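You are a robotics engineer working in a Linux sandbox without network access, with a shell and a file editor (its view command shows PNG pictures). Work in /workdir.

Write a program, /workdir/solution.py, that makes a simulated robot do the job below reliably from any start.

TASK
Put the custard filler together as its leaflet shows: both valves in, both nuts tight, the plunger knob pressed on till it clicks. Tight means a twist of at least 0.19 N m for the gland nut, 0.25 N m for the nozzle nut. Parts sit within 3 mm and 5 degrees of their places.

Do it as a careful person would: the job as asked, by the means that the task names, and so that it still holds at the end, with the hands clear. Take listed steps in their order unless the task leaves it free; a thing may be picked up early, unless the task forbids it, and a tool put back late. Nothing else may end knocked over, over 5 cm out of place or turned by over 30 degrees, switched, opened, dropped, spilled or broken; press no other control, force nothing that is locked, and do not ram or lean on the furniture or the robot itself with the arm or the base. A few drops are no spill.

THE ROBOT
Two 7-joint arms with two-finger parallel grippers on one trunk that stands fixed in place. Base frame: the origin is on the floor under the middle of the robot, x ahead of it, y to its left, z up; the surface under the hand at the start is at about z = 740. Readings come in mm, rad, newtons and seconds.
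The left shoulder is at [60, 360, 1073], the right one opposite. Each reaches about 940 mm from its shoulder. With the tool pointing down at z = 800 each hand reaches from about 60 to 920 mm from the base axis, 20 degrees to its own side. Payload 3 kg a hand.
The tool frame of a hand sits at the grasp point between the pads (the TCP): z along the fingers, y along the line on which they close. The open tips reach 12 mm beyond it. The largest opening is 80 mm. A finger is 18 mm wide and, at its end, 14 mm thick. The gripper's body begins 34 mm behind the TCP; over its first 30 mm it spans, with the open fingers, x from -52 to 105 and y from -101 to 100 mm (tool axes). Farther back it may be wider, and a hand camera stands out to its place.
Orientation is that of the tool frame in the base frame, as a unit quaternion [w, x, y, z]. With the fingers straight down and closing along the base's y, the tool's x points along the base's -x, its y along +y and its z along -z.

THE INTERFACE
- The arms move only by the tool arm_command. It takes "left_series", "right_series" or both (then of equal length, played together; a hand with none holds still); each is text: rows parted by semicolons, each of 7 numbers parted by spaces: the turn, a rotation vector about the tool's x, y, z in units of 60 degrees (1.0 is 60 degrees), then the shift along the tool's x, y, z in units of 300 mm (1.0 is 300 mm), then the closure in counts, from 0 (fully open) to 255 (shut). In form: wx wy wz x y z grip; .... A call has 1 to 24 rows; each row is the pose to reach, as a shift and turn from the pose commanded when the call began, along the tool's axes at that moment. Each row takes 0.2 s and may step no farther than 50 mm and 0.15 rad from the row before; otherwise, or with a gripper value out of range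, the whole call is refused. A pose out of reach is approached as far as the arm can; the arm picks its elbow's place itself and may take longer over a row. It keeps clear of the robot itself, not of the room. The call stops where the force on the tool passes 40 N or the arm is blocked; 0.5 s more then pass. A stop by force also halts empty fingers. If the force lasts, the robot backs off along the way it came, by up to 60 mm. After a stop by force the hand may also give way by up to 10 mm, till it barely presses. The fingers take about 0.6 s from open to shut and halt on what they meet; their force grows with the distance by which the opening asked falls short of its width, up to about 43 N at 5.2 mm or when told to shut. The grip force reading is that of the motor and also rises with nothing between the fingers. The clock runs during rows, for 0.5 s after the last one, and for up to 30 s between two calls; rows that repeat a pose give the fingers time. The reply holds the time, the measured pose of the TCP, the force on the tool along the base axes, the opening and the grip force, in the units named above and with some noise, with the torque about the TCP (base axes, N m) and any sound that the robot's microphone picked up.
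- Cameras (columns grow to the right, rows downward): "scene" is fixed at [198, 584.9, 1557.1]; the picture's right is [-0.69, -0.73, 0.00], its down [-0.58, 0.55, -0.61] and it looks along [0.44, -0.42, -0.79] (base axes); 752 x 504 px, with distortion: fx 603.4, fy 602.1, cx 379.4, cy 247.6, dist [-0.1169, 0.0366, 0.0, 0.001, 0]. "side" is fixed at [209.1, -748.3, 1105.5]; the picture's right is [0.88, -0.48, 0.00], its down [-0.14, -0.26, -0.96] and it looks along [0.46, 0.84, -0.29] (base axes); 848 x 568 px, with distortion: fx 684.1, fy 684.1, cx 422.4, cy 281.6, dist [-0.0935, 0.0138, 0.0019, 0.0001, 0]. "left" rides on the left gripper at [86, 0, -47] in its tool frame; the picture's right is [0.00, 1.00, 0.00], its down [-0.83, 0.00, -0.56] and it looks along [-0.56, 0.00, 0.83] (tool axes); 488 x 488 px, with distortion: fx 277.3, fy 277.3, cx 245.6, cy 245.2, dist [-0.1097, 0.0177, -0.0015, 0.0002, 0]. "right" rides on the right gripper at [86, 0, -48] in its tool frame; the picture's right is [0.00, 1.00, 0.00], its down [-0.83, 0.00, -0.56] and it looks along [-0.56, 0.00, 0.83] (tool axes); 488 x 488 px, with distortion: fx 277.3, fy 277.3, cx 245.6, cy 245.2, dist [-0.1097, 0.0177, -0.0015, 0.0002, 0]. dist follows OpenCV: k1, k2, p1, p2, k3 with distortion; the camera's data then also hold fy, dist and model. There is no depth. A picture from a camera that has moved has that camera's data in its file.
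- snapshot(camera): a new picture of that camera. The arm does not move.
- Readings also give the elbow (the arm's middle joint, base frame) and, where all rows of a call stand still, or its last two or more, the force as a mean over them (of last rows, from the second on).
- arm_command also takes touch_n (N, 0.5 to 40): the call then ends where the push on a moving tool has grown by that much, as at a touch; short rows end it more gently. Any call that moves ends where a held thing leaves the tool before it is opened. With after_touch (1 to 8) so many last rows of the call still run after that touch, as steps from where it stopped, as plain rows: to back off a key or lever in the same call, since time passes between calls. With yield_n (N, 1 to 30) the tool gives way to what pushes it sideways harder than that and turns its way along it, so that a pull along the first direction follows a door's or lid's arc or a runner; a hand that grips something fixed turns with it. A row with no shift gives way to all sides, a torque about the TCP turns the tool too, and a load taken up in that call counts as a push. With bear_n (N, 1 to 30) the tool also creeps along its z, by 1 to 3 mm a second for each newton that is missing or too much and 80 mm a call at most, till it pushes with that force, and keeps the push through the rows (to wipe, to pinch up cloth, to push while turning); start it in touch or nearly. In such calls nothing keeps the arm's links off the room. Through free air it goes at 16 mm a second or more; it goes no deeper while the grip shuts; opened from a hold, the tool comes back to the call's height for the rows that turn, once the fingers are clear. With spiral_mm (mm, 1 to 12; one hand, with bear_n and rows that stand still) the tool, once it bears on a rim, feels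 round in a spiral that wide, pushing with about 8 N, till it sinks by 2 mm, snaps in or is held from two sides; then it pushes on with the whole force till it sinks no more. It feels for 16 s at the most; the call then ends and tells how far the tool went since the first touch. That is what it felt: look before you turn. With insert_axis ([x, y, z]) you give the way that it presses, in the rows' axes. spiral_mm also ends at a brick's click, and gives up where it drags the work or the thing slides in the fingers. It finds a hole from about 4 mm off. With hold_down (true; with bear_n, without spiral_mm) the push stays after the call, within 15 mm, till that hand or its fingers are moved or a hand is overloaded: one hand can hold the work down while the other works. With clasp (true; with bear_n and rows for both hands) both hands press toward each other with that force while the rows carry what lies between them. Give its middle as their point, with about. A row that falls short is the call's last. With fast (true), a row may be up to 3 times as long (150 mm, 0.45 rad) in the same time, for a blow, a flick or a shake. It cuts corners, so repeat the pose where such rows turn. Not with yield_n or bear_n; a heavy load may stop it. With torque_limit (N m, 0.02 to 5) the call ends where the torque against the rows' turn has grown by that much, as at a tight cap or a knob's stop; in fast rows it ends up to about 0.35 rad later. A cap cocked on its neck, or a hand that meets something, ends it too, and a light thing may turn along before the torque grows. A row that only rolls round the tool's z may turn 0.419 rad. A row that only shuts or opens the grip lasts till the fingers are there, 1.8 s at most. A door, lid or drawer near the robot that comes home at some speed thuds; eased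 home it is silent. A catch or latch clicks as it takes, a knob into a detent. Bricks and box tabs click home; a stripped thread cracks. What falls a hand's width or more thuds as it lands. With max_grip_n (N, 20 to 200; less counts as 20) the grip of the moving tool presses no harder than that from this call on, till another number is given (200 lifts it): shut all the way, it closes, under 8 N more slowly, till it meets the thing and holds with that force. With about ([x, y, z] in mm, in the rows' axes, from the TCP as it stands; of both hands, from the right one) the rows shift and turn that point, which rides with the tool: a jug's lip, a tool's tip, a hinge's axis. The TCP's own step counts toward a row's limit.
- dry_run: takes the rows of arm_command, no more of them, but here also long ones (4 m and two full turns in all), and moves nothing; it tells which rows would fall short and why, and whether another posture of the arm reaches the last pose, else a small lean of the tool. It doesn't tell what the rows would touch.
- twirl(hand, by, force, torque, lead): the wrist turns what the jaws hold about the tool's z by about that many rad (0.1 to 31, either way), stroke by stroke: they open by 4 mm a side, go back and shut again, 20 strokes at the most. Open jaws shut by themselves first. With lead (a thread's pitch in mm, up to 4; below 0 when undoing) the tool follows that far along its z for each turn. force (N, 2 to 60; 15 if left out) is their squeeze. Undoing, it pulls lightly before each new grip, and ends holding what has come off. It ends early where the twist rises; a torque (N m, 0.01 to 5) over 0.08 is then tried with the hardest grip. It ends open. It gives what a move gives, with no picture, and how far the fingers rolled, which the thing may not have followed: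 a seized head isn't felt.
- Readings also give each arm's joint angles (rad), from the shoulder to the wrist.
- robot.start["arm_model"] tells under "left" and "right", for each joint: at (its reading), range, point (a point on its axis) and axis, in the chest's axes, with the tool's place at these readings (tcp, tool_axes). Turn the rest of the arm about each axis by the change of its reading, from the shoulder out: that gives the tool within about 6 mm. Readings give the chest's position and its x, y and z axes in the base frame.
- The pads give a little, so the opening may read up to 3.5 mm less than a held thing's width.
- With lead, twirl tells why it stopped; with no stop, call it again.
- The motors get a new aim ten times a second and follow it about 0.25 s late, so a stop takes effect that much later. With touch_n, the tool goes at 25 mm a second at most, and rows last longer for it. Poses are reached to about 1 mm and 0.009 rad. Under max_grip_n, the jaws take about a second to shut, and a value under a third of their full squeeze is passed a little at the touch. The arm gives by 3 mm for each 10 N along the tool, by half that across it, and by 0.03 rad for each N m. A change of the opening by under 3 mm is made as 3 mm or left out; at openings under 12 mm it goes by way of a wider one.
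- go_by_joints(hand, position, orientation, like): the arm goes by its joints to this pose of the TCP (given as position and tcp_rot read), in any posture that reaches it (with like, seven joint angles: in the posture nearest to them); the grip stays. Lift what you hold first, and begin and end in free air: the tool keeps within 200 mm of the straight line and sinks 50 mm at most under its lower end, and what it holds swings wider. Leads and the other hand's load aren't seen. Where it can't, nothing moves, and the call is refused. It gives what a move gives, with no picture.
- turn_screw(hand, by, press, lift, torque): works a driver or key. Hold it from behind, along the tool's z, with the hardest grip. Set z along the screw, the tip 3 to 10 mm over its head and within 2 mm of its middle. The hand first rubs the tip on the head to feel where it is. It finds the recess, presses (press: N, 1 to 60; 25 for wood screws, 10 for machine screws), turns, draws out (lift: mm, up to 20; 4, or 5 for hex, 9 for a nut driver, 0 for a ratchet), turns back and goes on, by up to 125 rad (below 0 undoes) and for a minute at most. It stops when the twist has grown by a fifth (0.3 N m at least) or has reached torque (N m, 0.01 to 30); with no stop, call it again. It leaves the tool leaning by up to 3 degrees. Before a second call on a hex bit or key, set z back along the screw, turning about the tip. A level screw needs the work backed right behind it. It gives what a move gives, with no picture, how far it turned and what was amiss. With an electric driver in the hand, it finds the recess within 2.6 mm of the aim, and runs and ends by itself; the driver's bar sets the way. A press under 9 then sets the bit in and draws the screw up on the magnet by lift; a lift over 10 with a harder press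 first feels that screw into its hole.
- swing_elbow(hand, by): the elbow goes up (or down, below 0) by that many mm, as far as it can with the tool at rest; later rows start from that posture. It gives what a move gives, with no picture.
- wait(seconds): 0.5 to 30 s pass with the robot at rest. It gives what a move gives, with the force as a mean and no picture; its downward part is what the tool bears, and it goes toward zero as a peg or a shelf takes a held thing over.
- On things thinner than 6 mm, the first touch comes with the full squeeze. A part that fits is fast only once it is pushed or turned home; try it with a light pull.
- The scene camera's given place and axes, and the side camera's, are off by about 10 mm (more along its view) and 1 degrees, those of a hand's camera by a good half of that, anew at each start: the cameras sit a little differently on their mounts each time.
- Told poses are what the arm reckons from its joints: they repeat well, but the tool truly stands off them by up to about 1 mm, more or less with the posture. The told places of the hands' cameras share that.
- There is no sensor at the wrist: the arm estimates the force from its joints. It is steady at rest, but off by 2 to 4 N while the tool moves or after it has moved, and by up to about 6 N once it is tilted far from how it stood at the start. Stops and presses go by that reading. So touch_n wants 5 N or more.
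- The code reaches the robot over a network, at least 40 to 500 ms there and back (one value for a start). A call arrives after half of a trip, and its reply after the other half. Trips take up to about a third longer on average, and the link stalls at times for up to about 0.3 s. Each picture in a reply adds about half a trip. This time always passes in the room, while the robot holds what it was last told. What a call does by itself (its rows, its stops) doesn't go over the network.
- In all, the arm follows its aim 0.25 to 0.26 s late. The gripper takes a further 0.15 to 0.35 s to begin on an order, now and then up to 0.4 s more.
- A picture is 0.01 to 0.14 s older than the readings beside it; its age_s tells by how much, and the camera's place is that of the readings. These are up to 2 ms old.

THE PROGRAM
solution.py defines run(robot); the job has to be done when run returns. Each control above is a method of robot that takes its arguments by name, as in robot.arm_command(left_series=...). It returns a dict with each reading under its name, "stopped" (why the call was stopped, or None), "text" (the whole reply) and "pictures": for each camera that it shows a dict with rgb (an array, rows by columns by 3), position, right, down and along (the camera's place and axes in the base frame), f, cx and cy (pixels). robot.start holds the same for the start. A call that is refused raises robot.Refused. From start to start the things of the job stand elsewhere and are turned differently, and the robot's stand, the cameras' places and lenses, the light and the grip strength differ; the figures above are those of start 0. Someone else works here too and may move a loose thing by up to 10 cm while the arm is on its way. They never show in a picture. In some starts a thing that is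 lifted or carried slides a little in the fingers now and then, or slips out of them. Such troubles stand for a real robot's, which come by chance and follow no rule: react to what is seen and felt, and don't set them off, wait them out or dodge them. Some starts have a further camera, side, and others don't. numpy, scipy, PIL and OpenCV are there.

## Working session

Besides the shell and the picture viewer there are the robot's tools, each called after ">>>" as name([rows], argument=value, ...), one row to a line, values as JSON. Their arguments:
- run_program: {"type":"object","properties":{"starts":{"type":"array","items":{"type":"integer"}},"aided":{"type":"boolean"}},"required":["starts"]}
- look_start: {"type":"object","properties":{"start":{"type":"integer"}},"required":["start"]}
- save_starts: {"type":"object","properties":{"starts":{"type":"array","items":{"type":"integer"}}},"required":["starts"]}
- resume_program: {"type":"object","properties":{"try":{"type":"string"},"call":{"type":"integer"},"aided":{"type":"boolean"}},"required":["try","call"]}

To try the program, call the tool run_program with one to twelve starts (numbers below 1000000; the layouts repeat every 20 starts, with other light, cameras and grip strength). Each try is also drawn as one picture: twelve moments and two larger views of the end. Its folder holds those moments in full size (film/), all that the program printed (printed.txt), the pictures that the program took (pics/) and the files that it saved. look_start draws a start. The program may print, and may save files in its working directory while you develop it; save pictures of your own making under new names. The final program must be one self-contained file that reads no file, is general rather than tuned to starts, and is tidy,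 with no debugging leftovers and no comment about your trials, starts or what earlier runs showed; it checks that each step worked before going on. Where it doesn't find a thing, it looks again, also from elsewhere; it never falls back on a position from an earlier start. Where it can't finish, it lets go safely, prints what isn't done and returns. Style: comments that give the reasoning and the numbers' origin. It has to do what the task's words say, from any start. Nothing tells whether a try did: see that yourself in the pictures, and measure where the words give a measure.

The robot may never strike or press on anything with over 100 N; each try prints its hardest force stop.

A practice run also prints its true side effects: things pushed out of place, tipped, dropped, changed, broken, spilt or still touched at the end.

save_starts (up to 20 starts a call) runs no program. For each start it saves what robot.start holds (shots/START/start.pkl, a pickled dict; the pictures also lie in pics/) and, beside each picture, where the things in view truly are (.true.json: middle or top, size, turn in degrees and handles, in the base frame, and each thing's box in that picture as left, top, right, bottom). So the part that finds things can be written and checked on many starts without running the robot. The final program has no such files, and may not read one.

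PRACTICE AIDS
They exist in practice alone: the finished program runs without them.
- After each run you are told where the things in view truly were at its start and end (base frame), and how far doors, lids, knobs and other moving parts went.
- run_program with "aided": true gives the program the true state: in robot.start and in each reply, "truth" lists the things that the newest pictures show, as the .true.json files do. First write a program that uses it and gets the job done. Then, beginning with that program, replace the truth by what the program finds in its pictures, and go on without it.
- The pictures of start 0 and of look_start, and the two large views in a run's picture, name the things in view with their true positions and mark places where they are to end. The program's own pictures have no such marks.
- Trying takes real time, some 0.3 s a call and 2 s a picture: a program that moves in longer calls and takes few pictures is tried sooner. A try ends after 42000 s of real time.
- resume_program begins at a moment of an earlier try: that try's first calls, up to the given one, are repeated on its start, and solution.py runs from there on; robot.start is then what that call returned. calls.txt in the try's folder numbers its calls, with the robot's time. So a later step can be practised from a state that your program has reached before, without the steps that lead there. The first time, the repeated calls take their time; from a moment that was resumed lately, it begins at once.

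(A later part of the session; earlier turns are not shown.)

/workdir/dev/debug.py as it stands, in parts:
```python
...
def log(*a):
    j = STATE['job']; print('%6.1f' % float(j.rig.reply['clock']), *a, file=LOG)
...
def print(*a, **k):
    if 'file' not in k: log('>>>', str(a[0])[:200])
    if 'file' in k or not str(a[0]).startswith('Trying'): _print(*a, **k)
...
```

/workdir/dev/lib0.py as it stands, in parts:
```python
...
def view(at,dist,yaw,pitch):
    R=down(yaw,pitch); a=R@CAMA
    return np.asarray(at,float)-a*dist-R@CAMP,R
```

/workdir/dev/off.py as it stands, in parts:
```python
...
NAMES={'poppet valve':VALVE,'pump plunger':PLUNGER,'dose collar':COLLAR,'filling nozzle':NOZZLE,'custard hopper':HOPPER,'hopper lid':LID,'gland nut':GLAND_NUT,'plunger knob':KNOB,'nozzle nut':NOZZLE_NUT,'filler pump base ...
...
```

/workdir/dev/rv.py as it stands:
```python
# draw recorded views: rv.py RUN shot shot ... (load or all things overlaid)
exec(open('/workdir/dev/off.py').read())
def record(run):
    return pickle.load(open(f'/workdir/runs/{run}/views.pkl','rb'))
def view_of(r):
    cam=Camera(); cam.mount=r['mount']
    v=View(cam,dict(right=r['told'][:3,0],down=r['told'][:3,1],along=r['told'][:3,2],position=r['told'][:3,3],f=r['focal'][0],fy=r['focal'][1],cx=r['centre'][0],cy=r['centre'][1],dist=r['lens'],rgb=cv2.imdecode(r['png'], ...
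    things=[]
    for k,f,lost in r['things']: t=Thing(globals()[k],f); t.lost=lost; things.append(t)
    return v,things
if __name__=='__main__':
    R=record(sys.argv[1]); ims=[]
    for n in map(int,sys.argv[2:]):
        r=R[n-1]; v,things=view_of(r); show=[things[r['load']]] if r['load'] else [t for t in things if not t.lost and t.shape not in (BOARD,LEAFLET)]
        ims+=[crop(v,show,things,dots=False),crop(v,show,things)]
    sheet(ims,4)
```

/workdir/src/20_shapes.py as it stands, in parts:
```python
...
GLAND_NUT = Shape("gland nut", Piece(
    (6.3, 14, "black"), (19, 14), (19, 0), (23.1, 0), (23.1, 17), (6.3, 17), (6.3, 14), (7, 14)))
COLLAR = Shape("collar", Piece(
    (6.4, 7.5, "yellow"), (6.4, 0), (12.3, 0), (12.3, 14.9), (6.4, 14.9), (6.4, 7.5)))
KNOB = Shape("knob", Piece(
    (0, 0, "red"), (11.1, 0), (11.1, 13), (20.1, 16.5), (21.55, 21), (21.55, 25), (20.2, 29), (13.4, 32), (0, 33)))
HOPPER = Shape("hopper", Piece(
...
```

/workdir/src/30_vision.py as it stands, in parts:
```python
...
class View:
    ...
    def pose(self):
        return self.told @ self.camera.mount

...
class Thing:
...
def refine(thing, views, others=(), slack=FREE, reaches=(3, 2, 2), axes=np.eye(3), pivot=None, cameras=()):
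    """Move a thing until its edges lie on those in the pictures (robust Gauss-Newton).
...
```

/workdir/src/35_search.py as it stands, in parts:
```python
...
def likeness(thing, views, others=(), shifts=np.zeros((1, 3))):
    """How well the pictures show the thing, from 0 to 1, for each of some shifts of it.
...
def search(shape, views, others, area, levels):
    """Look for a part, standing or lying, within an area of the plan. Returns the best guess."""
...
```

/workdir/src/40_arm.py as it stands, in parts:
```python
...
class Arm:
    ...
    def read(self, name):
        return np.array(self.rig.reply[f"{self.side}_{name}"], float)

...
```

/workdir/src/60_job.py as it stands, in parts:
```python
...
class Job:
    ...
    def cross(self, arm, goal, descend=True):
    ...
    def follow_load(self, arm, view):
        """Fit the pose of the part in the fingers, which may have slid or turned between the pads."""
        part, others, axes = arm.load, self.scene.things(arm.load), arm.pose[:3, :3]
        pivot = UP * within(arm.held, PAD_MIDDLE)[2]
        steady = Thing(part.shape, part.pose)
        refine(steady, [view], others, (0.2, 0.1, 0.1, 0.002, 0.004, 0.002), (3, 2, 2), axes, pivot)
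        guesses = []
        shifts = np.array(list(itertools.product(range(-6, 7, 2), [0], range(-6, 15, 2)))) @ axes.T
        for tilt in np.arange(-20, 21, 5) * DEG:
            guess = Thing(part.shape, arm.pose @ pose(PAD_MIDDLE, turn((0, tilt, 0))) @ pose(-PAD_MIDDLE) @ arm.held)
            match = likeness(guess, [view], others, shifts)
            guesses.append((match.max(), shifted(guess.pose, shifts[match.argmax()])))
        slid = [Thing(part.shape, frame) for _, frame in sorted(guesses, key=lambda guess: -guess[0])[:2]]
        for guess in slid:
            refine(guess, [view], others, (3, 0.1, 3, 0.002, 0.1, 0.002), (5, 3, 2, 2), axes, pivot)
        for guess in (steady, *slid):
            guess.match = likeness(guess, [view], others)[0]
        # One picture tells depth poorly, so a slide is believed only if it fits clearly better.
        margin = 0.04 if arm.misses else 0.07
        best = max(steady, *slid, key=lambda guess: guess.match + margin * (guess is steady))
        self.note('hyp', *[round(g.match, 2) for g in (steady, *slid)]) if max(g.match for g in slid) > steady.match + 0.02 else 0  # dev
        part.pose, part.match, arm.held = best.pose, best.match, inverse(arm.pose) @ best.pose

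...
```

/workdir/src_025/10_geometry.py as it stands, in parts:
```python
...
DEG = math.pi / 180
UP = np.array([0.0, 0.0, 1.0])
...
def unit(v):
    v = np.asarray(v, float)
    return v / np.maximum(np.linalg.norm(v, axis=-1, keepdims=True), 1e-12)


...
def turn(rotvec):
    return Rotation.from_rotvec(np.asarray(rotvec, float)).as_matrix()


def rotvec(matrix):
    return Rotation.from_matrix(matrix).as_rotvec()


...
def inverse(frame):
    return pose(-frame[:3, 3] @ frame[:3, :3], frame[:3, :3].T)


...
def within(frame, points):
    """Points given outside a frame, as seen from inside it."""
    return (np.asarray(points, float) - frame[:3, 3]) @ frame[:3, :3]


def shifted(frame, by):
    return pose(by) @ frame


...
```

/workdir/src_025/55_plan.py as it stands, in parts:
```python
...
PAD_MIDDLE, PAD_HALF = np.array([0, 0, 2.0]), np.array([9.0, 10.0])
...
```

>>> run_program(starts=[303,305,306,307,308,309], aided=true)

```text
start 303: the program ran to its end; ended at 1582 s after 891 calls; force stops 0; side effects: none; picture: runs/026_start303/film.png
truly, at the start (base frame, mm): filler pump base middle [697.0, -43.0, 796.0], turned -170.0 degrees; poppet valve middle [539.0, -153.0, 757.0], turned 81.0 degrees; poppet valve middle [667.0, -390.0, 767.0], turned 152.0 degrees; pump plunger middle [532.0, 200.0, 790.0], turned -112.0 degrees; dose collar middle [536.0, -244.0, 747.0], turned -37.0 degrees; filling nozzle middle [725.0, -413.0, 789.0], turned -129.0 degrees; custard hopper middle [687.0, 242.0, 816.0], turned -54.0 degrees; hopper lid middle [676.0, 113.0, 764.0], turned 106.0 degrees; gland nut middle [771.0, 314.0, 758.0], turned 101.0 degrees; plunger knob middle [785.0, -491.0, 766.0], turned 169.0 degrees; nozzle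 nut middle [710.0, -496.0, 758.0], turned -149.0 degrees; hopper board middle [718.0, 199.0, 755.0], turned -86.0 degrees; nozzle board middle [705.0, -431.0, 747.0], turned -86.0 degrees
truly, at the end (base frame, mm): filler pump base middle [696.0, -43.0, 796.0], turned -170.0 degrees; poppet valve middle [777.0, -28.0, 805.0], turned 90.0 degrees; poppet valve middle [616.0, -57.0, 805.0], turned 160.0 degrees; pump plunger middle [696.0, -43.0, 838.0], turned -140.0 degrees; dose collar middle [696.0, -43.0, 866.0], turned -29.0 degrees; filling nozzle middle [616.0, -57.0, 843.0], turned -102.0 degrees; custard hopper middle [777.0, -29.0, 856.0], turned -82.0 degrees; hopper lid middle [777.0, -28.0, 929.0], turned 151.0 degrees; gland nut middle [696.0, -43.0, 850.0], turned 70.0 degrees; plunger knob middle [696.0, -43.0, 890.0], turned 112.0 degrees; nozzle nut middle [616.0, -57.0, 809.0], turned 58.0 degrees; nozzle board middle [705.0, -431.0, 747.0], turned -86.0 degrees
The custard filler is put together.

start 305: the program ran to its end; ended at 1327 s after 819 calls; force stops 0; side effects: none; picture: runs/026_start305/film.png
truly, at the start (base frame, mm): filler pump base middle [547.0, -20.0, 796.0], turned 60.0 degrees; poppet valve middle [489.0, 199.0, 767.0], turned -113.0 degrees; poppet valve middle [489.0, -295.0, 767.0], turned -169.0 degrees; pump plunger middle [713.0, -98.0, 790.0], turned -7.0 degrees; dose collar middle [485.0, -224.0, 757.0], turned -94.0 degrees; filling nozzle middle [580.0, -264.0, 789.0], turned -77.0 degrees; custard hopper middle [623.0, 297.0, 816.0], turned -95.0 degrees; hopper lid middle [404.0, 302.0, 756.0], turned -83.0 degrees; gland nut middle [560.0, 491.0, 748.0], turned 180.0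 degrees; plunger knob middle [610.0, -399.0, 766.0], turned 117.0 degrees; nozzle nut middle [501.0, -366.0, 758.0], turned 99.0 degrees; hopper board middle [575.0, 322.0, 755.0], turned -96.0 degrees; nozzle board middle [527.0, -347.0, 747.0], turned -77.0 degrees; filler leaflet middle [863.0, 225.0, 873.0], turned -85.0 degrees
truly, at the end (base frame, mm): filler pump base middle [546.0, -18.0, 796.0], turned 61.0 degrees; poppet valve middle [586.0, 54.0, 805.0], turned -122.0 degrees; poppet valve middle [506.0, -89.0, 805.0], turned -147.0 degrees; pump plunger middle [546.0, -17.0, 838.0], turned -6.0 degrees; dose collar middle [546.0, -17.0, 866.0], turned -67.0 degrees; filling nozzle middle [586.0, 54.0, 843.0], turned -58.0 degrees; custard hopper middle [506.0, -90.0, 856.0], turned -167.0 degrees; hopper lid middle [506.0, -89.0, 929.0], turned -35.0 degrees; gland nut middle [546.0, -18.0, 850.0], turned 70.0 degrees; plunger knob middle [546.0, -17.0, 890.0], turned 164.0 degrees; nozzle nut middle [586.0, 54.0, 809.0], turned -155.0 degrees; nozzle board middle [527.0, -347.0, 747.0], turned -77.0 degrees; checked napkin middle [675.0, -644.0, 758.0], its own corners [[712.0, -611.0, 741.0], [771.0, -702.0, 741.0], [687.0, -741.0, 741.0], [545.0, -535.0, 741.0]], 28% lying open; hopper board middle [575.0, 322.0, 755.0], turned -96.0 degrees
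The custard filler is put together.

start 306: the program ran to its end; ended at 1510 s after 904 calls; force stops 2, the hardest at 42 N; side effects: none; picture: runs/026_start306/film.png
truly, at the start (base frame, mm): filler pump base middle [672.0, 106.0, 796.0], turned 7.0 degrees; poppet valve middle [616.0, 229.0, 757.0], turned -9.0 degrees; poppet valve middle [537.0, -169.0, 767.0], turned -88.0 degrees; pump plunger middle [576.0, 306.0, 800.0], turned -75.0 degrees; dose collar middle [684.0, -121.0, 757.0], turned 78.0 degrees; filling nozzle middle [601.0, -169.0, 789.0], turned 60.0 degrees; custard hopper middle [643.0, 466.0, 816.0], turned -141.0 degrees; hopper lid middle [506.0, 492.0, 764.0], turned -127.0 degrees; gland nut middle [462.0, 242.0, 755.0], turned -26.0 degrees; plunger knob middle [656.0, -289.0, 766.0], turned -155.0 degrees; nozzle nut middle [580.0, -253.0, 758.0], turned 13.0 degrees; hopper board middle [581.0, 392.0, 755.0], turned -86.0 degrees; nozzle board middle [599.0, -237.0, 747.0], turned -88.0 degrees
truly, at the end (base frame, mm): filler pump base middle [670.0, 110.0, 796.0], turned 9.0 degrees; poppet valve middle [751.0, 122.0, 805.0], turned -19.0 degrees; poppet valve middle [589.0, 97.0, 805.0], turned -53.0 degrees; pump plunger middle [670.0, 110.0, 838.0], turned -83.0 degrees; dose collar middle [670.0, 110.0, 866.0], turned 75.0 degrees; filling nozzle middle [751.0, 122.0, 843.0], turned 90.0 degrees; custard hopper middle [590.0, 97.0, 856.0], turned -178.0 degrees; hopper lid middle [590.0, 97.0, 929.0], turned -177.0 degrees; gland nut middle [670.0, 110.0, 850.0], turned 79.0 degrees; plunger knob middle [670.0, 110.0, 890.0], turned -123.0 degrees; nozzle nut middle [751.0, 122.0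, 809.0], turned -88.0 degrees; hopper board middle [581.0, 392.0, 755.0], turned -86.0 degrees; checked napkin middle [725.0, -544.0, 758.0], its own corners [[762.0, -511.0, 741.0], [821.0, -602.0, 741.0], [737.0, -641.0, 741.0], [595.0, -435.0, 741.0]], 28% lying open
The custard filler is put together.

start 307: the program ran to its end; ended at 1405 s after 854 calls; force stops 1, the hardest at 40 N; side effects: none; picture: runs/026_start307/film.png
truly, at the start (base frame, mm): filler pump base middle [614.0, -96.0, 796.0], turned 76.0 degrees; poppet valve middle [808.0, 313.0, 767.0], turned -177.0 degrees; poppet valve middle [618.0, -391.0, 767.0], turned -84.0 degrees; pump plunger middle [475.0, 54.0, 790.0], turned 164.0 degrees; dose collar middle [573.0, -280.0, 753.0], turned -79.0 degrees; filling nozzle middle [725.0, -360.0, 789.0], turned -90.0 degrees; custard hopper middle [715.0, 214.0, 816.0], turned -72.0 degrees; hopper lid middle [560.0, 177.0, 764.0], turned 36.0 degrees; gland nut middle [786.0, -18.0, 748.0], turned -175.0 degrees; plunger knob middle [730.0, -460.0, 766.0], turned -90.0 degrees; nozzle nut middle [662.0, -497.0, 758.0], turned 75.0 degrees; nozzle board middle [655.0, -430.0, 747.0], turned -90.0 degrees
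truly, at the end (base frame, mm): filler pump base middle [612.0, -96.0, 796.0], turned 77.0 degrees; poppet valve middle [632.0, -16.0, 805.0], turned 155.0 degrees; poppet valve middle [593.0, -175.0, 805.0], turned -59.0 degrees; pump plunger middle [612.0, -95.0, 838.0], turned 152.0 degrees; dose collar middle [612.0, -96.0, 866.0], turned -136.0 degrees; filling nozzle middle [631.0, -16.0, 843.0], turned -69.0 degrees; custard hopper middle [593.0, -175.0, 856.0], turned -118.0 degrees; hopper lid middle [594.0, -175.0, 929.0], turned 0.0 degrees; gland nut middle [612.0, -96.0, 850.0], turned -155.0 degrees; plunger knob middle [612.0, -95.0, 890.0], turned -58.0 degrees; nozzle nut middle [631.0, -16.0, 809.0], turned -137.0 degrees; nozzle board middle [655.0, -430.0, 747.0], turned -90.0 degrees
The custard filler is put together.

start 308: the program ran to its end; ended at 1387 s after 854 calls; force stops 1, the hardest at 40 N; side effects: none; picture: runs/026_start308/film.png
truly, at the start (base frame, mm): filler pump base middle [684.0, -23.0, 796.0], turned 148.0 degrees; poppet valve middle [483.0, 10.0, 757.0], turned -35.0 degrees; poppet valve middle [606.0, -263.0, 767.0], turned -83.0 degrees; pump plunger middle [587.0, 460.0, 790.0], turned 104.0 degrees; dose collar middle [569.0, -325.0, 757.0], turned 38.0 degrees; filling nozzle middle [710.0, -283.0, 789.0], turned 176.0 degrees; custard hopper middle [704.0, 339.0, 816.0], turned 87.0 degrees; hopper lid middle [625.0, 142.0, 764.0], turned 98.0 degrees; gland nut middle [544.0, 212.0, 758.0], turned -79.0 degrees; plunger knob middle [638.0, -350.0, 766.0], turned -178.0 degrees; nozzle nut middle [674.0, -411.0, 758.0], turned -83.0 degrees; hopper board middle [655.0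, 277.0, 755.0], turned -86.0 degrees; filler leaflet middle [1012.0, 171.0, 873.0], turned -101.0 degrees; nozzle board middle [674.0, -326.0, 747.0], turned -83.0 degrees
truly, at the end (base frame, mm): filler pump base middle [683.0, -23.0, 796.0], turned 148.0 degrees; poppet valve middle [614.0, 21.0, 806.0], turned -46.0 degrees; poppet valve middle [753.0, -66.0, 805.0], turned -73.0 degrees; pump plunger middle [683.0, -23.0, 838.0], turned 68.0 degrees; dose collar middle [683.0, -23.0, 866.0], turned 65.0 degrees; filling nozzle middle [613.0, 20.0, 843.0], turned -159.0 degrees; custard hopper middle [753.0, -66.0, 856.0], turned 49.0 degrees; hopper lid middle [753.0, -66.0, 929.0], turned 88.0 degrees; gland nut middle [683.0, -23.0, 850.0], turned -103.0 degrees; plunger knob middle [683.0, -23.0, 890.0], turned -152.0 degrees; nozzle nut middle [613.0, 20.0, 809.0], turned 71.0 degrees; nozzle board middle [674.0, -326.0, 747.0], turned -83.0 degrees
The custard filler is put together.

start 309: the program ran to its end; ended at 2830 s after 1677 calls; force stops 0; side effects: none; picture: runs/026_start309/film.png
truly, at the start (base frame, mm): filler pump base middle [763.0, 87.0, 796.0], turned -16.0 degrees; poppet valve middle [820.0, 243.0, 757.0], turned -41.0 degrees; poppet valve middle [659.0, -191.0, 767.0], turned 90.0 degrees; pump plunger middle [755.0, 179.0, 761.0], turned 5.0 degrees; dose collar middle [606.0, -214.0, 757.0], turned 9.0 degrees; filling nozzle middle [769.0, -173.0, 789.0], turned -95.0 degrees; custard hopper middle [736.0, 455.0, 816.0], turned -69.0 degrees; hopper lid middle [590.0, 474.0, 764.0], turned -132.0 degrees; gland nut middle [558.0, 98.0, 748.0], turned -155.0 degrees; plunger knob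 middle [742.0, -239.0, 766.0], turned -20.0 degrees; nozzle nut middle [662.0, -292.0, 758.0], turned -171.0 degrees; hopper board middle [691.0, 379.0, 755.0], turned -78.0 degrees; nozzle board middle [692.0, -237.0, 747.0], turned -95.0 degrees
truly, at the end (base frame, mm): filler pump base middle [764.0, 87.0, 796.0], turned -16.0 degrees; poppet valve middle [685.0, 109.0, 805.0], turned -40.0 degrees; poppet valve middle [842.0, 64.0, 805.0], turned 86.0 degrees; pump plunger middle [764.0, 87.0, 838.0], turned 87.0 degrees; dose collar middle [764.0, 87.0, 866.0], turned 13.0 degrees; filling nozzle middle [843.0, 64.0, 843.0], turned -50.0 degrees; custard hopper middle [685.0, 109.0, 856.0], turned -98.0 degrees; hopper lid middle [684.0, 110.0, 929.0], turned -163.0 degrees; gland nut middle [764.0, 87.0, 850.0], turned -144.0 degrees; plunger knob middle [764.0, 87.0, 890.0], turned -65.0 degrees; nozzle nut middle [842.0, 64.0, 809.0], turned 28.0 degrees; hopper board middle [691.0, 379.0, 755.0], turned -78.0 degrees
The custard filler is put together.
```

```bash
cd /workdir && export OPENBLAS_NUM_THREADS=1 && python brief.py 026 && cat > dev/stat.py <<'E'
import sys,re,glob,collections
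D=collections.defaultdict(list)
for pat in sys.argv[1:]:
  for f in glob.glob(f'/workdir/runs/{pat}*/log.txt'):
    for l in open(f):
        m=re.search(r'seated (.*) \[(.*?)\] tilt (\S+) match (\S+)',l)
        if m: D[m[1]].append((sum(float(x)**2 for x in m[2].split())**.5,float(m[3]),float(m[4])))
for k,v in D.items():
    print(k,len(v),'off',sorted(round(x[0],1) for x in v)[-4:],'tilt',sorted(x[1] for x in v)[-4:],'match',sorted(x[2] for x in v)[:5])
E
python dev/stat.py 026
```

```text
== 026_start303 1582.2 end cpu 64
| valve r0 s0.9 p-0.3 | valve r0 s-0.3 p-0.8 | nozzle r0 s0.9 | nozzle nut r-40 s0.4 T312 T417 T1041 T1090 T1093 | plunger r0 s-0.0 | gland nut l0 s0.3 T1088 T1088 | collar r0 s-0.2 | knob r0 slid#78 [1225.4 knob is not held as planned.] s3.2 p-0.1 | hopper l20 s0.9 | lid r10 !!heard: thud'] [676.3 [1426.3 lid slipped out of fingers.] FIND(lid) <lid 0.0 0.1d 0.00> | lid l20 s0.4 [1582.2 The custard filler is put together.]
== 026_start305 1327.0 end cpu 65
| valve r0 s-0.7 p-0.1 | valve r0 s0.1 p0.2 | nozzle r0 s1.1 | nozzle nut r-40 s1.0 T586 T1087 T1099 | plunger r0 [678.8 plunger slipped out of fingers.] FIND(plunger) <plunger 0.0 0.1d 0.00> | plunger r0 s0.9 | gland nut l0 s0.2 T1089 T1090 | collar l0 s-0.1 | knob r0 s0.7 p0.3 | hopper l0 s0.6 | lid r0 slid#98 [1269.4 lid is not held as planned.] s0.6 [1327.0 The custard filler is put together.]
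== 026_start306 1510.2 end cpu 103
hunt:noz0.56 hunt:noz0.6 | valve l0 s-0.9 p-0.8 | valve l0 s-0.1 p-0.5 | nozzle l0 s0.5 | nozzle nut l-40 s1.0 T1088 T1098 | plunger l0 slid#57 s0.3 | gland nut r-10 s-0.5 T1081 T1085 | collar r0 s-0.6 | knob r10 s-0.3 !!call 776 right row 2: the force on the tool passed its limit p0.6 | hopper l0 !!call 808 left row 1: the force on the tool passed its limit  s0.3 | lid l0 s2.0 <hopper 2.7 0.3d 0.39> [1510.2 The custard filler is put together.]
== 026_start307 1404.8 end cpu 68
| valve r0 s-0.3 !!call 138 right row 4: the force on the tool passed its limit p0.6 | valve l0 s-0.0 p0.3 | nozzle r0 s0.5 | nozzle nut r-40 !!heard: thud'] [ 662. [432.3 nozzle nut slipped out of fingers.] FIND(nozzle) <nozzle nut 0.0 0.0d 0.00> | nozzle nut r-40 s1.1 T1088 T1102 | plunger r0 s0.6 | gland nut l20 s-0.7 T1084 T1085 | collar r20 s0.1 | knob r0 slid#84 s1.5 p0.8 | hopper l0 s0.6 | lid r0 s1.0 [1404.8 The custard filler is put together.]
== 026_start308 1386.7 end cpu 80
hunt:noz0.57 hunt:noz0.58 | valve r0 s-0.3 !!call 155 right row 3: the force on the tool passed its limit p-0.4 | valve r0 s5.5 p1.0 | nozzle r0 s1.1 | nozzle nut r-40 slid#47 s0.6 T68 T146 T238 T337 T421 T508 T612 T693 T1005 T1087 T1091 | plunger l0 s0.1 | gland nut l0 s-0.2 T1089 T1091 | collar r0 s-0.2 | knob r0 s0.6 p0.1 | hopper l20 [1178.8 hopper slipped out of fingers.] FIND(hopper) <hopper 0.0 0.1d 0.00> | hopper l20 s0.6 | lid r0 s1.0 [1386.7 The custard filler is put together.]
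== 026_start309 2830.2 end cpu 149
hunt:noz0.55 hunt:noz0.55 | valve l0 s0.1 p-0.9 | valve l20 s-0.1d3 p-0.9 | nozzle r40 s-0.7 <nozzle 3.9 0.3d 0.31> [536.7 nozzle does not sit in its place.] FIND(nozzle) | nozzle nut r-40 s0.1 T1048 T1067 T1072 | plunger l-105 [2003.1 plunger has shifted.] | plunger l-105 DOWN FIND(plunger) <plunger 0.0 0.1d 0.00> | plunger l-74 s-1.1 | gland nut l0 slid#77 s1.2 T1061 T1079 T1080 | collar l10 slid#87 s1.8 | knob r20 slid#94 [2575.4 knob is not held as planned.] s0.5 p-0.6 | hopper l0 s1.4 | lid l0 s-0.0 <hopper 2.2 0.3d 0.31> [2830.2 The custard filler is put together.]
valve 12 off [0.6, 0.7, 0.8, 1.4] tilt [0.3, 0.4, 0.7, 0.7] match [0.42, 0.46, 0.49, 0.53, 0.54]
nozzle 14 off [1.0, 1.1, 1.2, 3.9] tilt [0.3, 0.3, 0.4, 0.6] match [0.31, 0.38, 0.39, 0.47, 0.49]
nozzle nut 13 off [0.6, 1.0, 1.0, 1.2] tilt [0.2, 0.2, 0.2, 0.3] match [0.0, 0.69, 0.7, 0.73, 0.73]
plunger 8 off [0.4, 0.5, 0.5, 0.6] tilt [0.3, 0.3, 0.3, 0.4] match [0.0, 0.0, 0.51, 0.53, 0.55]
gland nut 12 off [0.7, 0.9, 1.2, 1.3] tilt [0.3, 0.3, 0.4, 0.4] match [0.4, 0.56, 0.59, 0.62, 0.63]
collar 12 off [1.0, 1.0, 1.0, 1.1] tilt [0.2, 0.2, 0.2, 0.3] match [0.43, 0.53, 0.62, 0.62, 0.69]
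knob 12 off [0.5, 1.0, 1.1, 1.1] tilt [0.3, 0.5, 0.5, 0.7] match [0.75, 0.75, 0.76, 0.76, 0.76]
hopper 13 off [1.2, 1.3, 2.2, 2.7] tilt [0.3, 0.3, 0.3, 0.4] match [0.0, 0.31, 0.39, 0.59, 0.6]
lid 13 off [1.2, 1.2, 1.3, 1.4] tilt [0.4, 0.5, 0.5, 0.5] match [0.0, 0.73, 0.75, 0.78, 0.78]
```

```bash
cd /workdir && for x in 303:78 307:84 309:94 309:87 309:77 308:47 306:57 305:98; do r=runs/026_start${x%:*}; grep -B1 -A4 "load #${x#*:} " $r/log.txt | grep "hyp\|load #" | cut -c8-150; echo; done; grep "stroke" runs/026_start308/log.txt | head -16 | cut -c8-; awk '/PICK hopper/{p=1} p' runs/026_start306/log.txt | cut -c1-190 | head -40
```

```text
   hyp 0.19 0.6 0.6
  load #78 moved [ 2.3 -0.   6.4] turn -4.1 match 0.60 err [-2.  -0.6  3.1] tilt 4.5/5
   hyp 0.6 0.64 0.65

   hyp 0.56 0.64 0.64
  load #84 moved [ 2.   0.1 -2.1] turn 0.3 match 0.64 err [-1.6 -0.6  1.3] tilt 0.4/0

   hyp 0.53 0.65 0.65
  load #94 moved [-0.4  0.  -1.8] turn -4.2 match 0.65 err [-0.5 -0.7  1.9] tilt 4.1/5
   hyp 0.63 0.65 0.65

   hyp 0.44 0.62 0.62
  load #87 moved [ 2.  -0.  -2.9] turn 3.6 match 0.62 err [-2.5  0.5  4.2] tilt 3.5/0
  load #88 moved [-0.2 -0.  -0.1] turn -0.0 match 0.63 err [-2.6  1.4  3.9] tilt 0.1/3

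   hyp 0.53 0.61 0.61
  load #77 moved [ 1.2 -0.1 -1.9] turn 1.0 match 0.61 err [-1.1 -0.4  3.1] tilt 1.1/0
  load #78 moved [ 0.4 -0.1  0.2] turn 0.1 match 0.60 err [-1.5  0.1  3.4] tilt 0.4/1

   hyp 0.53 0.68 0.68
  load #47 moved [-2.6  0.   0.4] turn 0.0 match 0.68 err [-0.4  0.1  0.6] tilt 0.3/2
  load #48 moved [-0.   0.1 -0.1] turn -0.1 match 0.66 err [0.  0.6 0.4] tilt 0.3/2

   hyp 0.54 0.62 0.58
  load #57 moved [0.9 0.2 1.8] turn 0.0 match 0.62 err [-0.3  2.2  0.7] tilt 0.4/0
  load #58 moved [0.1 0.1 0. ] turn 0.0 match 0.62 err [-0.9  1.7  1. ] tilt 0.3/0

   hyp 0.43 0.58 0.58
  load #98 moved [-0.2  0.2  1.2] turn -5.3 match 0.58 err [-0.1 -0.1 -0.5] tilt 5.1/4
  load #99 moved [ 0. -0. -0.] turn -0.0 match 0.60 err [ 0.3  0.5 -0.1] tilt 0.5/1

   stroke 68 68 stop 47.2 [ 0.7 -0.5  3.1] 0.31
   stroke 146 78 stop 47.5 [ 3.1 -0.1  0. ] 0.06
   stroke 238 92 stop 46.8 [-0.2  0.4  1. ] 0.26
   stroke 337 99 stop 46.8 [0.3 0.3 0.9] 0.4
   stroke 421 83 stop 47.5 [-0.6  0.   0.7] 0.25
   stroke 508 88 stop 46.8 [-0.3 -0.6  1. ] 0.3
   stroke 612 104 stop 46.8 [ 0.3 -0.7 -0.1] 0.31
   stroke 693 81 stop 47.5 [ 2.2 -0.5  0. ] 0.21
   stroke 797 104  46.8 [-1.  -1.1  4.2] 0.25
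   stroke 902 104  47.2 [-2.5 -0.1  3.4] 0.24
   stroke 1005 103 stop 47.2 [-0.2 -0.8  1.2] 0.06
   stroke 1087 83 stop 47.2 [-0.3 -1.4 -0.1] 0.19
   stroke 1091 4 stop 47.5 [-0.2 -1.  -0.3] -0.36
   stroke 136 136  47.2 [ 3.3 -3.7  2.5] 0.22
   stroke 272 136  47.2 [ 3.1 -4.4  1.6] 0.12
   stroke 408 136  47.2 [ 2.5 -5.   3.9] 0.06
1352.0 PICK hopper call 797 left lean 0 cost 1.1 at [641.8 467.2 816.7] tilt 0 tool [ 3.9 -0.  -0. ] grip [  0.    0.  125.7]
1358.9   follow #87 hopper moved [-0.   0.5 -0.1] share 1.00 match 0.76 err [-1.2  1.6  0.6] tilt 0.1/0
1363.8   follow #88 hopper moved [-0.2 -0.1 -0.3] share 1.00 match 0.69 err [-1.4  1.5  0.3] tilt 0.1/0
1369.2    call 808 left row 1: the force on the tool passed its limit at 42 N (the readings are from after the stop)  [641.1 466.3 876.2] F [-2.7  0.6  2. ] w 56.8
1370.6   gripped width 56.8 force 29.6
1370.6 INSERT  call 808
1376.4   follow #89 base moved [ 1.2 -0.6 -0. ] share 0.51 match 0.58 err [1.3 0.8 0.4] tilt 0.1/0
1376.4   load #89 moved [0.7 0.7 0.2] turn 0.2 match 0.62 err [ 0.1  1.4 -0.3] tilt 0.7/1
1382.8   follow #90 base moved [-0.3  0.5 -0. ] share 0.44 match 0.52 err [1.  1.3 0.4] tilt 0.1/0
1382.8   load #90 moved [ 0.   0.2 -0. ] turn -0.1 match 0.63 err [0.3 2.2 0.3] tilt 0.4/0
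1401.1   bear 10.3:-2/3 3.3:0/2 3.3:6/4 3.3:12/6 3.3:12/5 3.3:16/6 3.3:2/3
1401.1    short 0.3 drop 0 aside 0
1401.1   let go: foot [-81.9   0.1  50. ] F [-3.   0.5  1.9]
1404.8 INSPECT  call 828
1419.0   follow #91 base moved [-1.  -0.5  0. ] share 0.31 match 0.43 err [-0.   0.8  0.4] tilt 0.1/0
1419.0    seated hopper [0.4 0.4 0.2] tilt 0.2 match 0.74 [91, 92, 93]
1419.0 PICK lid call 841 left lean 0 cost 2.2 at [504.7 492.2 766.9] tilt 0 tool [19.1  0.  -0. ] grip [ 0.   0.  26.4]
1426.1   follow #94 lid moved [-0.2  0.2 -0.1] share 1.00 match 0.68 err [-1.5  0.4  2.8] tilt 0.0/0
1434.0   follow #95 lid moved [-1.1  0.1 -0.9] share 1.00 match 0.64 err [-2.6  0.5  1.9] tilt 0.0/0
1441.1   gripped width 18.8 force 30.4
1441.1 INSERT  call 853
1447.4   follow #96 base moved [0.9 0.1 0. ] share 0.40 match 0.49 err [0.9 0.9 0.4] tilt 0.1/0
1447.4    hyp 0.53 0.6 0.52
1447.4   load #96 moved [0.3 0.1 0.1] turn 0.0 match 0.53 err [-1.5  1.6  1.3] tilt 0.1/0
1449.6   follow #97 base moved [-0.3  0.5 -0. ] share 0.38 match 0.49 err [0.6 1.4 0.4] tilt 0.1/0
1449.6   load #97 moved [0.3 0.1 0.1] turn 0.0 match 0.52 err [-1.6  1.9  1.2] tilt 0.1/0
1464.3   bear 5.3:2/3 5.3:7/4 5.0:12/4 5.0:14/5 5.0:14/5 5.0:16/5 5.1:4/2
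1464.3    short 2.0 drop 0 aside 0
1464.3   let go: foot [-81.9  -0.4 176.6] F [-0.8  1.3  4.1]
1467.9 INSPECT  call 872
1482.6   follow #98 base moved [-1.1 -0.1  0. ] share 0.34 match 0.46 err [-0.5  1.3  0.5] tilt 0.1/0
1482.6    seated lid [ 1.1 -0.3  0.8] tilt 0.4 match 0.78 [98, 100, 99]
1482.6 INSPECT  call 885
1503.9   follow #101 base moved [0.4 0.6 0. ] share 0.33 match 0.44 err [-0.1  1.9  0.5] tilt 0.1/0
1503.9    seated nozzle [0.1 0.  1.2] tilt 0.3 match 0.54 [102, 103, 101]
1503.9    seated nozzle nut [-0.1 -0.1  1.2] tilt 0.2 match 0.69 [103, 102, 101]
1503.9    seated gland nut [-0.1 -0.3  0.4] tilt 0.4 match 0.56 [102, 101, 103]
1503.9    seated collar [0.2 0.1 1. ] tilt 0.3 match 0.53 [103, 102, 101]
1503.9    seated knob [-0.2  0.4  1. ] tilt 0.3 match 0.80 [103, 102, 101]
1503.9    seated hopper [0.3 0.  2.7] tilt 0.3 match 0.39 [101, 103, 102]
```

```bash
cd /workdir && export OPENBLAS_NUM_THREADS=1 && cat > dev/t22.py <<'E'
# in-hand fits: steady / x only / tilt only / free
exec(open('/workdir/dev/rv.py').read().split("if __name__")[0])
np.set_printoptions(precision=1)
for run in sys.argv[1:]:
  R=record(run); prev=None
  for n,r in enumerate(R,1):
    first=r['load'] and r['load']!=prev; prev=r['load']
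    if not first: continue
    v,things=view_of(r); part=things[r['load']]; others=[t for t in things if t is not part and not t.lost]
    c=[t for t in r['truth'] if NAMES.get(t['name']) is part.shape and 'centre' in t]
    if not c: continue
    t=min(c,key=lambda t:np.linalg.norm(part.middle-t['centre']))
    tool=r['tool']; held=inverse(tool)@part.pose; axes=tool[:3,:3]; pivot=UP*within(held,PAD_MIDDLE)[2]
    def fit(xs,zs,tilts,slack):
        G=[]; shifts=np.array(list(itertools.product(xs,[0],zs)))@axes.T
        for tilt in np.array(tilts)*DEG:
            g=Thing(part.shape,tool@pose(PAD_MIDDLE,turn((0,tilt,0)))@pose(-PAD_MIDDLE)@held); m=likeness(g,[v],others,shifts); G.append((m.max(),shifted(g.pose,shifts[m.argmax()])))
        out=[]
        for _,f in sorted(G,key=lambda g:-g[0])[:2]:
            g=Thing(part.shape,f); refine(g,[v],others,slack,(4,3,2,2),axes,pivot); g.match=likeness(g,[v],others)[0]; out.append(g)
        return max(out,key=lambda g:g.match)
    H=[fit([0,0],[0],[0],(0.2,0.1,0.1,0.002,0.004,0.002)),fit(np.arange(-6,6.1,1),[0],[0],(3,.2,.03,.002,.001,.002)),fit(range(-6,7,2),range(-6,15,2),range(-20,21,5),(3,.1,3,.002,.1,.002))]
    if H[2].match<H[0].match+0.045: continue
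    print(run[-3:],n,part.shape.name[:8],'lean %.0f'%(math.acos(-held[2,2].clip(-1,1))/DEG),'true tilt',t['tilt'],' | '.join('%.2f %s %.0fd'%(g.match,(g.middle-t['centre'])@axes,g.tilt/DEG) for g in H),flush=True)
E
(python dev/t22.py 026_start303 026_start305 026_start306 025_start17 025_start19 025_start201 > /tmp/a.txt 2>&1 &  python dev/t22.py 026_start307 026_start308 026_start309 025_start202 025_start214 024_start204 > /tmp/b.txt 2>&1; wait); cat /tmp/a.txt /tmp/b.txt
```

```text
303 37 nozzle lean 0 true tilt 0 0.44 [-0.5  0.4 -0.2] 0d | 0.45 [-0.6  0.3 -0.2] 0d | 0.49 [-0.4  0.3 -1.1] 1d
303 78 knob lean 0 true tilt 5 0.19 [-0.4  0.6 -9.5] 0d | 0.36 [ 7.5  0.6 -9.5] 0d | 0.60 [ 2.   0.6 -3. ] 5d
305 98 lid lean 0 true tilt 4 0.43 [ 0.2 -0.2 -0.8] 0d | 0.44 [ 1.9 -0.4 -0.7] 0d | 0.58 [0.2 0.  0.4] 5d
306 57 plunger lean 0 true tilt 0 0.54 [ 0.1  2.  -2.4] 0d | 0.61 [ 1.8  2.1 -2.4] 0d | 0.62 [ 0.8  2.  -0.7] 0d
306 96 lid lean 0 true tilt 0 0.53 [ 2.1  0.6 -1.3] 0d | 0.56 [ 2.1  0.9 -1.3] 0d | 0.60 [0.4 0.6 0.2] 3d
t19 69 knob lean 0 true tilt 2 0.55 [0.4 0.4 0.5] 0d | 0.55 [0.1 0.3 0.6] 0d | 0.62 [ 2.2  0.4 -1.4] 1d
201 38 nozzle lean 30 true tilt 0 0.37 [ 1.9  0.7 -4.2] 0d | 0.37 [ 2.   0.8 -4.2] 0d | 0.43 [ 1.   0.8 -1.3] 1d
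201 70 plunger lean 74 true tilt 2 0.46 [-0.1  0.2  1.3] 0d | 0.45 [0.1 0.2 1.3] 0d | 0.61 [ 0.7  0.2 -0.4] 2d
201 83 collar lean 10 true tilt 0 0.56 [ 2.1  0.4 -2.7] 0d | 0.56 [ 1.8  0.3 -2.7] 0d | 0.67 [-1.1  0.4  0.3] 4d
307 83 knob lean 0 true tilt 0 0.58 [-0.5  0.7  1.2] 0d | 0.58 [-0.6  0.7  1.2] 0d | 0.64 [ 1.9  0.7 -0.8] 0d
308 47 nozzle n lean 40 true tilt 2 0.56 [ 2.3  0.3 -1.2] 0d | 0.68 [ 0.7  0.4 -1. ] 0d | 0.68 [ 0.2  0.3 -0.6] 0d
309 64 plunger lean 105 true tilt 93 0.62 [-1.3 -1.2 -0.9] 95d | 0.62 [-1.2 -1.2 -0.8] 95d | 0.68 [-0.6 -1.  -3. ] 92d
309 77 gland nu lean 0 true tilt 0 0.54 [-0.8 -0.5 -1.4] 0d | 0.53 [-1.2 -0.4 -1.2] 0d | 0.61 [ 0.9 -0.7 -3.1] 1d
309 87 collar lean 10 true tilt 0 0.48 [-0.6 -0.6 -1.8] 0d | 0.62 [-2.3 -0.6 -1.7] 0d | 0.62 [-1.6 -0.6 -2.1] 0d
309 94 knob lean 20 true tilt 5 0.53 [ 0.3 -0.2 -0.3] 0d | 0.57 [-0.2 -0.2 -0.2] 0d | 0.65 [ 0.2 -0.2 -2. ] 4d
309 110 lid lean 0 true tilt 0 0.56 [-0.3 -0.5 -0.6] 0d | 0.56 [-0.6 -0.5 -0.4] 0d | 0.61 [ 0.7 -0.6 -2.6] 2d
202 65 collar lean 74 true tilt 178 0.61 [-0.7 -0.1 -0.5] 0d | 0.61 [-0.6 -0.1 -0.5] 0d | 0.66 [-2.  -0.1  0.6] 1d
202 81 lid lean 0 true tilt 3 0.48 [-0.1 -0.1 -0.1] 0d | 0.56 [-1.4 -0.  -0. ] 0d | 0.58 [-0.9  0.  -0.8] 1d
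214 62 nozzle lean 30 true tilt 1 0.47 [-1.   0.9 -0.5] 0d | 0.53 [ 0.5  0.9 -0.5] 0d | 0.53 [ 0.8  0.9 -1.2] 0d
```

```bash
cd /workdir && export OPENBLAS_NUM_THREADS=1 && cat > dev/t23.py <<'E'
# depth bias of free fits in close views
exec(open('/workdir/dev/rv.py').read().split("if __name__")[0])
D=collections.defaultdict(list)
for run in sorted(glob.glob('/workdir/runs/02[456]_*')):
  try: R=record(run.split('/')[-1])
  except OSError: continue
  prev=None
  for n,r in enumerate(R,1):
    first=r['load'] and r['load']!=prev; prev=r['load']
    if not first: continue
    v,things=view_of(r); part=things[r['load']]; others=[t for t in things if t is not part and not t.lost]
    c=[t for t in r['truth'] if NAMES.get(t['name']) is part.shape and 'centre' in t]
    if not c: continue
    t=min(c,key=lambda t:np.linalg.norm(part.middle-t['centre']))
    if t['tilt'] not in (0,1,180): continue
    axes=r['tool'][:3,:3]; pivot=UP*within(inverse(r['tool'])@part.pose,PAD_MIDDLE)[2]; s=unit(part.middle-v.eye); e0=(part.middle-t['centre'])@s
    refine(part,[v],others,(3,.3,3,.002,.1,.002),(4,3,2,2,2,2),axes,pivot)
    D[part.shape.name].append((e0,(part.middle-t['centre'])@s,np.linalg.norm(part.middle-v.eye),rotvec(axes.T@turn(np.cross(UP,part.axis))@axes)[1]/DEG))
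for k,v in D.items():
    v=np.array(v); print(k,len(v),'prior %.1f free %.1f sd %.1f dist %.0f tilt %.1f sd %.1f'%(np.median(v[:,0]),np.median(v[:,1]),v[:,1].std(),v[:,2].mean(),np.median(v[:,3]),v[:,3].std()))
E
python dev/t23.py; python dev/rv.py 026_start303 78 79; cp pics/a.png pics/b.png; python dev/rv.py 026_start309 77 110 87 94
```

```text
valve 31 prior -0.1 free -0.5 sd 0.7 dist 109 tilt -0.0 sd 0.6
nozzle 15 prior -0.1 free -0.7 sd 1.5 dist 116 tilt 0.6 sd 1.4
nozzle nut 12 prior -0.2 free -0.1 sd 0.6 dist 111 tilt -0.9 sd 1.0
plunger 11 prior -0.7 free -1.4 sd 0.4 dist 125 tilt -0.4 sd 0.6
gland nut 11 prior -0.1 free -1.1 sd 0.7 dist 103 tilt 0.6 sd 0.6
collar 10 prior -0.6 free 0.9 sd 1.0 dist 104 tilt -1.2 sd 1.2
knob 8 prior 0.0 free -1.7 sd 0.3 dist 101 tilt 0.3 sd 0.4
hopper 14 prior -0.4 free -0.9 sd 0.5 dist 137 tilt 0.0 sd 0.2
lid 8 prior -0.5 free -0.8 sd 0.5 dist 105 tilt -0.9 sd 0.6
```

View /workdir/pics/a.png

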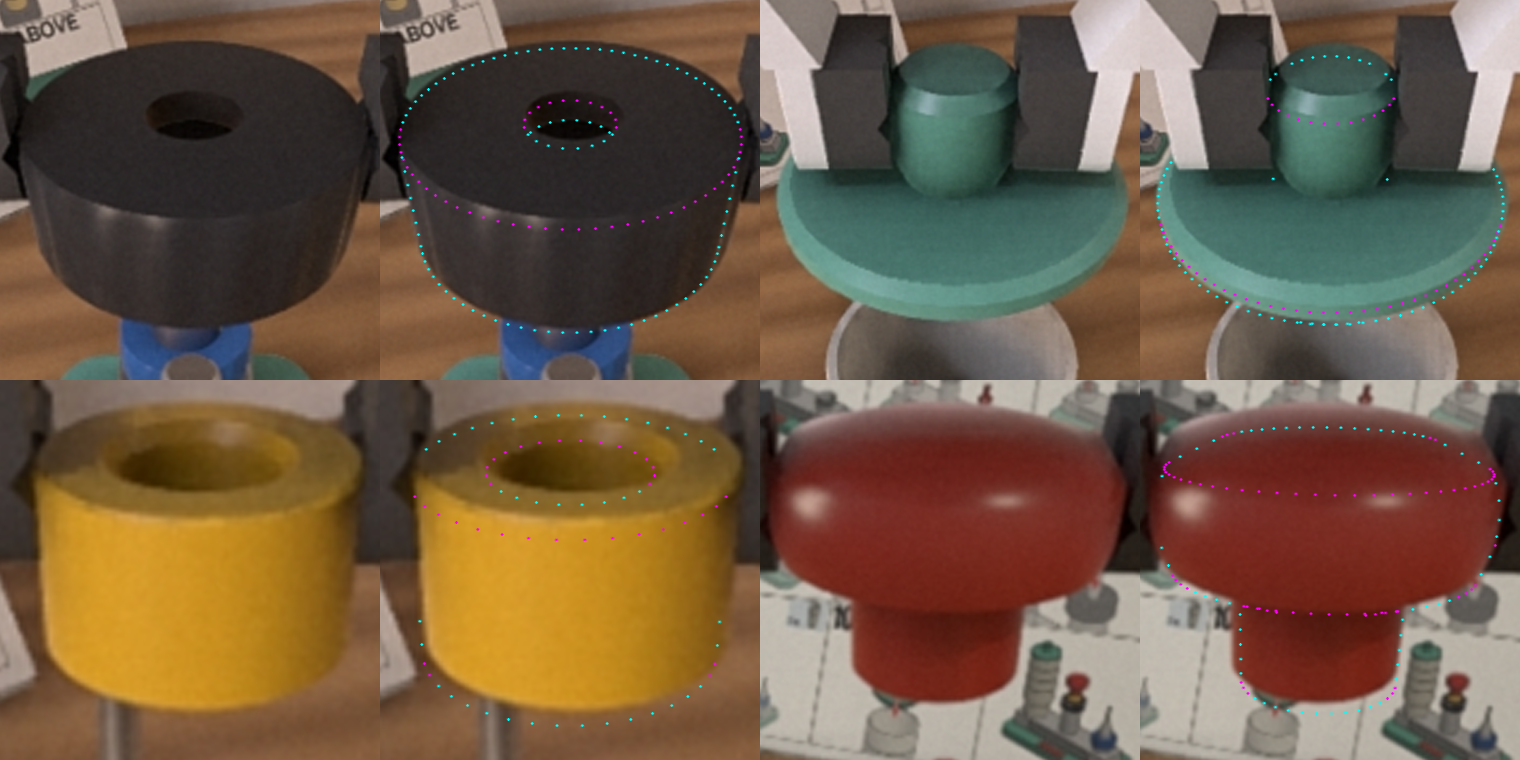

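```bash
cd /workdir && export OPENBLAS_NUM_THREADS=1 && python - <<'E'
def sub(path, old, new):
    s=open(path).read(); assert s.count(old)==1,(path,old,s.count(old)); open(path,'w').write(s.replace(old,new))
P='src/20_shapes.py'
sub(P,'(0, 0, "red"), (11.1, 0), (11.1, 13), (20.1, 16.5), (21.55, 21), (21.55, 25), (20.2, 29), (13.4, 32), (0, 33)))','(0, 0, "red"), (11.25, 0), (11.25, 13), (20.4, 16.5), (21.9, 21), (21.9, 25), (20.5, 29), (13.6, 32), (0, 33)))')
sub(P,'(6.3, 14, "black"), (19, 14), (19, 0), (23.1, 0), (23.1, 17),','(6.3, 14, "black"), (19, 14), (19, 0), (23.3, 0), (23.3, 17),')
sub(P,'(6.4, 7.5, "yellow"), (6.4, 0), (12.3, 0), (12.3, 14.9), (6.4, 14.9), (6.4, 7.5)))','(6.3, 7.5, "yellow"), (6.3, 1.3), (7.3, 0), (12.2, 0), (12.2, 14.9), (7.3, 14.9), (6.3, 13.6), (6.3, 7.5)))')
P='src/60_job.py'
sub(P,'''        steady = Thing(part.shape, part.pose)
        refine(steady''','''        sight = unit(part.middle - view.eye)
        shifts = np.array(list(itertools.product(*[np.arange(-2, 2.1, 0.5)] * 2))) @ [axes[:, 1], np.cross(axes[:, 1], sight)]
        match = likeness(part, [view], others, shifts) - 0.01 * np.linalg.norm(shifts, axis=1)
        steady = Thing(part.shape, shifted(part.pose, shifts[match.argmax()]))
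        refine(steady''')
E
python dev/t23.py; sed -i 's/H=\[fit(\[0,0\],\[0\],\[0\],(0.2,0.1,0.1,0.002,0.004,0.002)),fit(np.arange(-6,6.1,1),\[0\],\[0\],(3,.2,.03,.002,.001,.002)),/sight=unit(part.middle-v.eye); sh=np.array(list(itertools.product(*[np.arange(-2,2.1,.5)]*2)))@[axes[:,1],np.cross(axes[:,1],sight)]; st=Thing(part.shape,shifted(part.pose,sh[(likeness(part,[v],others,sh)-.01*np.linalg.norm(sh,axis=1)).argmax()])); refine(st,[v],others,(0.2,0.1,0.1,0.002,0.004,0.002),(3,2,2),axes,pivot); st.match=likeness(st,[v],others)[0]; H=[st,/; s/H\[2\].match<H\[0\].match+0.045/H[1].match<H[0].match+0.03/' dev/t22.py
(python dev/t22.py 026_start303 026_start305 026_start306 025_start17 025_start19 025_start201 > /tmp/a.txt 2>&1 &  python dev/t22.py 026_start307 026_start308 026_start309 025_start202 025_start214 024_start204 > /tmp/b.txt 2>&1; wait); cat /tmp/a.txt /tmp/b.txt
```

```text
valve 31 prior -0.1 free -0.5 sd 0.7 dist 109 tilt -0.0 sd 0.6
nozzle 15 prior -0.1 free -0.7 sd 1.5 dist 116 tilt 0.6 sd 1.4
nozzle nut 12 prior -0.2 free -0.1 sd 0.6 dist 111 tilt -0.9 sd 1.0
plunger 11 prior -0.7 free -1.4 sd 0.4 dist 125 tilt -0.4 sd 0.6
gland nut 11 prior -0.1 free -0.6 sd 0.8 dist 103 tilt 0.8 sd 0.6
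collar 10 prior -0.6 free -0.4 sd 2.1 dist 104 tilt 0.7 sd 1.1
knob 8 prior 0.0 free -0.8 sd 0.4 dist 102 tilt 0.5 sd 0.3
hopper 14 prior -0.4 free -0.9 sd 0.5 dist 137 tilt 0.0 sd 0.2
lid 8 prior -0.5 free -0.8 sd 0.5 dist 105 tilt -0.9 sd 0.6
303 78 knob lean 0 true tilt 5 0.22 [ 0.7 -0.4 -7.9] 0d | 0.63 [ 0.6  0.6 -1.7] 4d
305 98 lid lean 0 true tilt 4 0.52 [1.1 0.3 0.1] 0d | 0.58 [0.2 0.  0.4] 5d
t17 80 knob lean 0 true tilt 2 0.58 [ 0.7 -0.1 -0.3] 0d | 0.62 [ 1.1 -0.1 -0.6] 2d
201 70 plunger lean 74 true tilt 2 0.47 [ 0.1 -0.3  1.6] 0d | 0.61 [ 0.7  0.2 -0.4] 2d
201 83 collar lean 10 true tilt 0 0.62 [ 2.2  0.3 -2.7] 0d | 0.65 [ 0.8  0.3 -1.8] 1d
308 47 nozzle n lean 40 true tilt 2 0.64 [ 2.   0.8 -1.9] 0d | 0.68 [ 0.2  0.3 -0.6] 0d
309 64 plunger lean 105 true tilt 93 0.62 [-1.3 -1.2 -0.9] 95d | 0.68 [-0.6 -1.  -3. ] 92d
309 94 knob lean 20 true tilt 5 0.63 [-0.4  0.3 -1.5] 0d | 0.66 [-0.4 -0.2 -1.7] 4d
214 92 plunger lean 90 true tilt 94 0.64 [ 0.9  0.5 -0.3] 95d | 0.67 [ 2.3  1.  16.2] 116d
```

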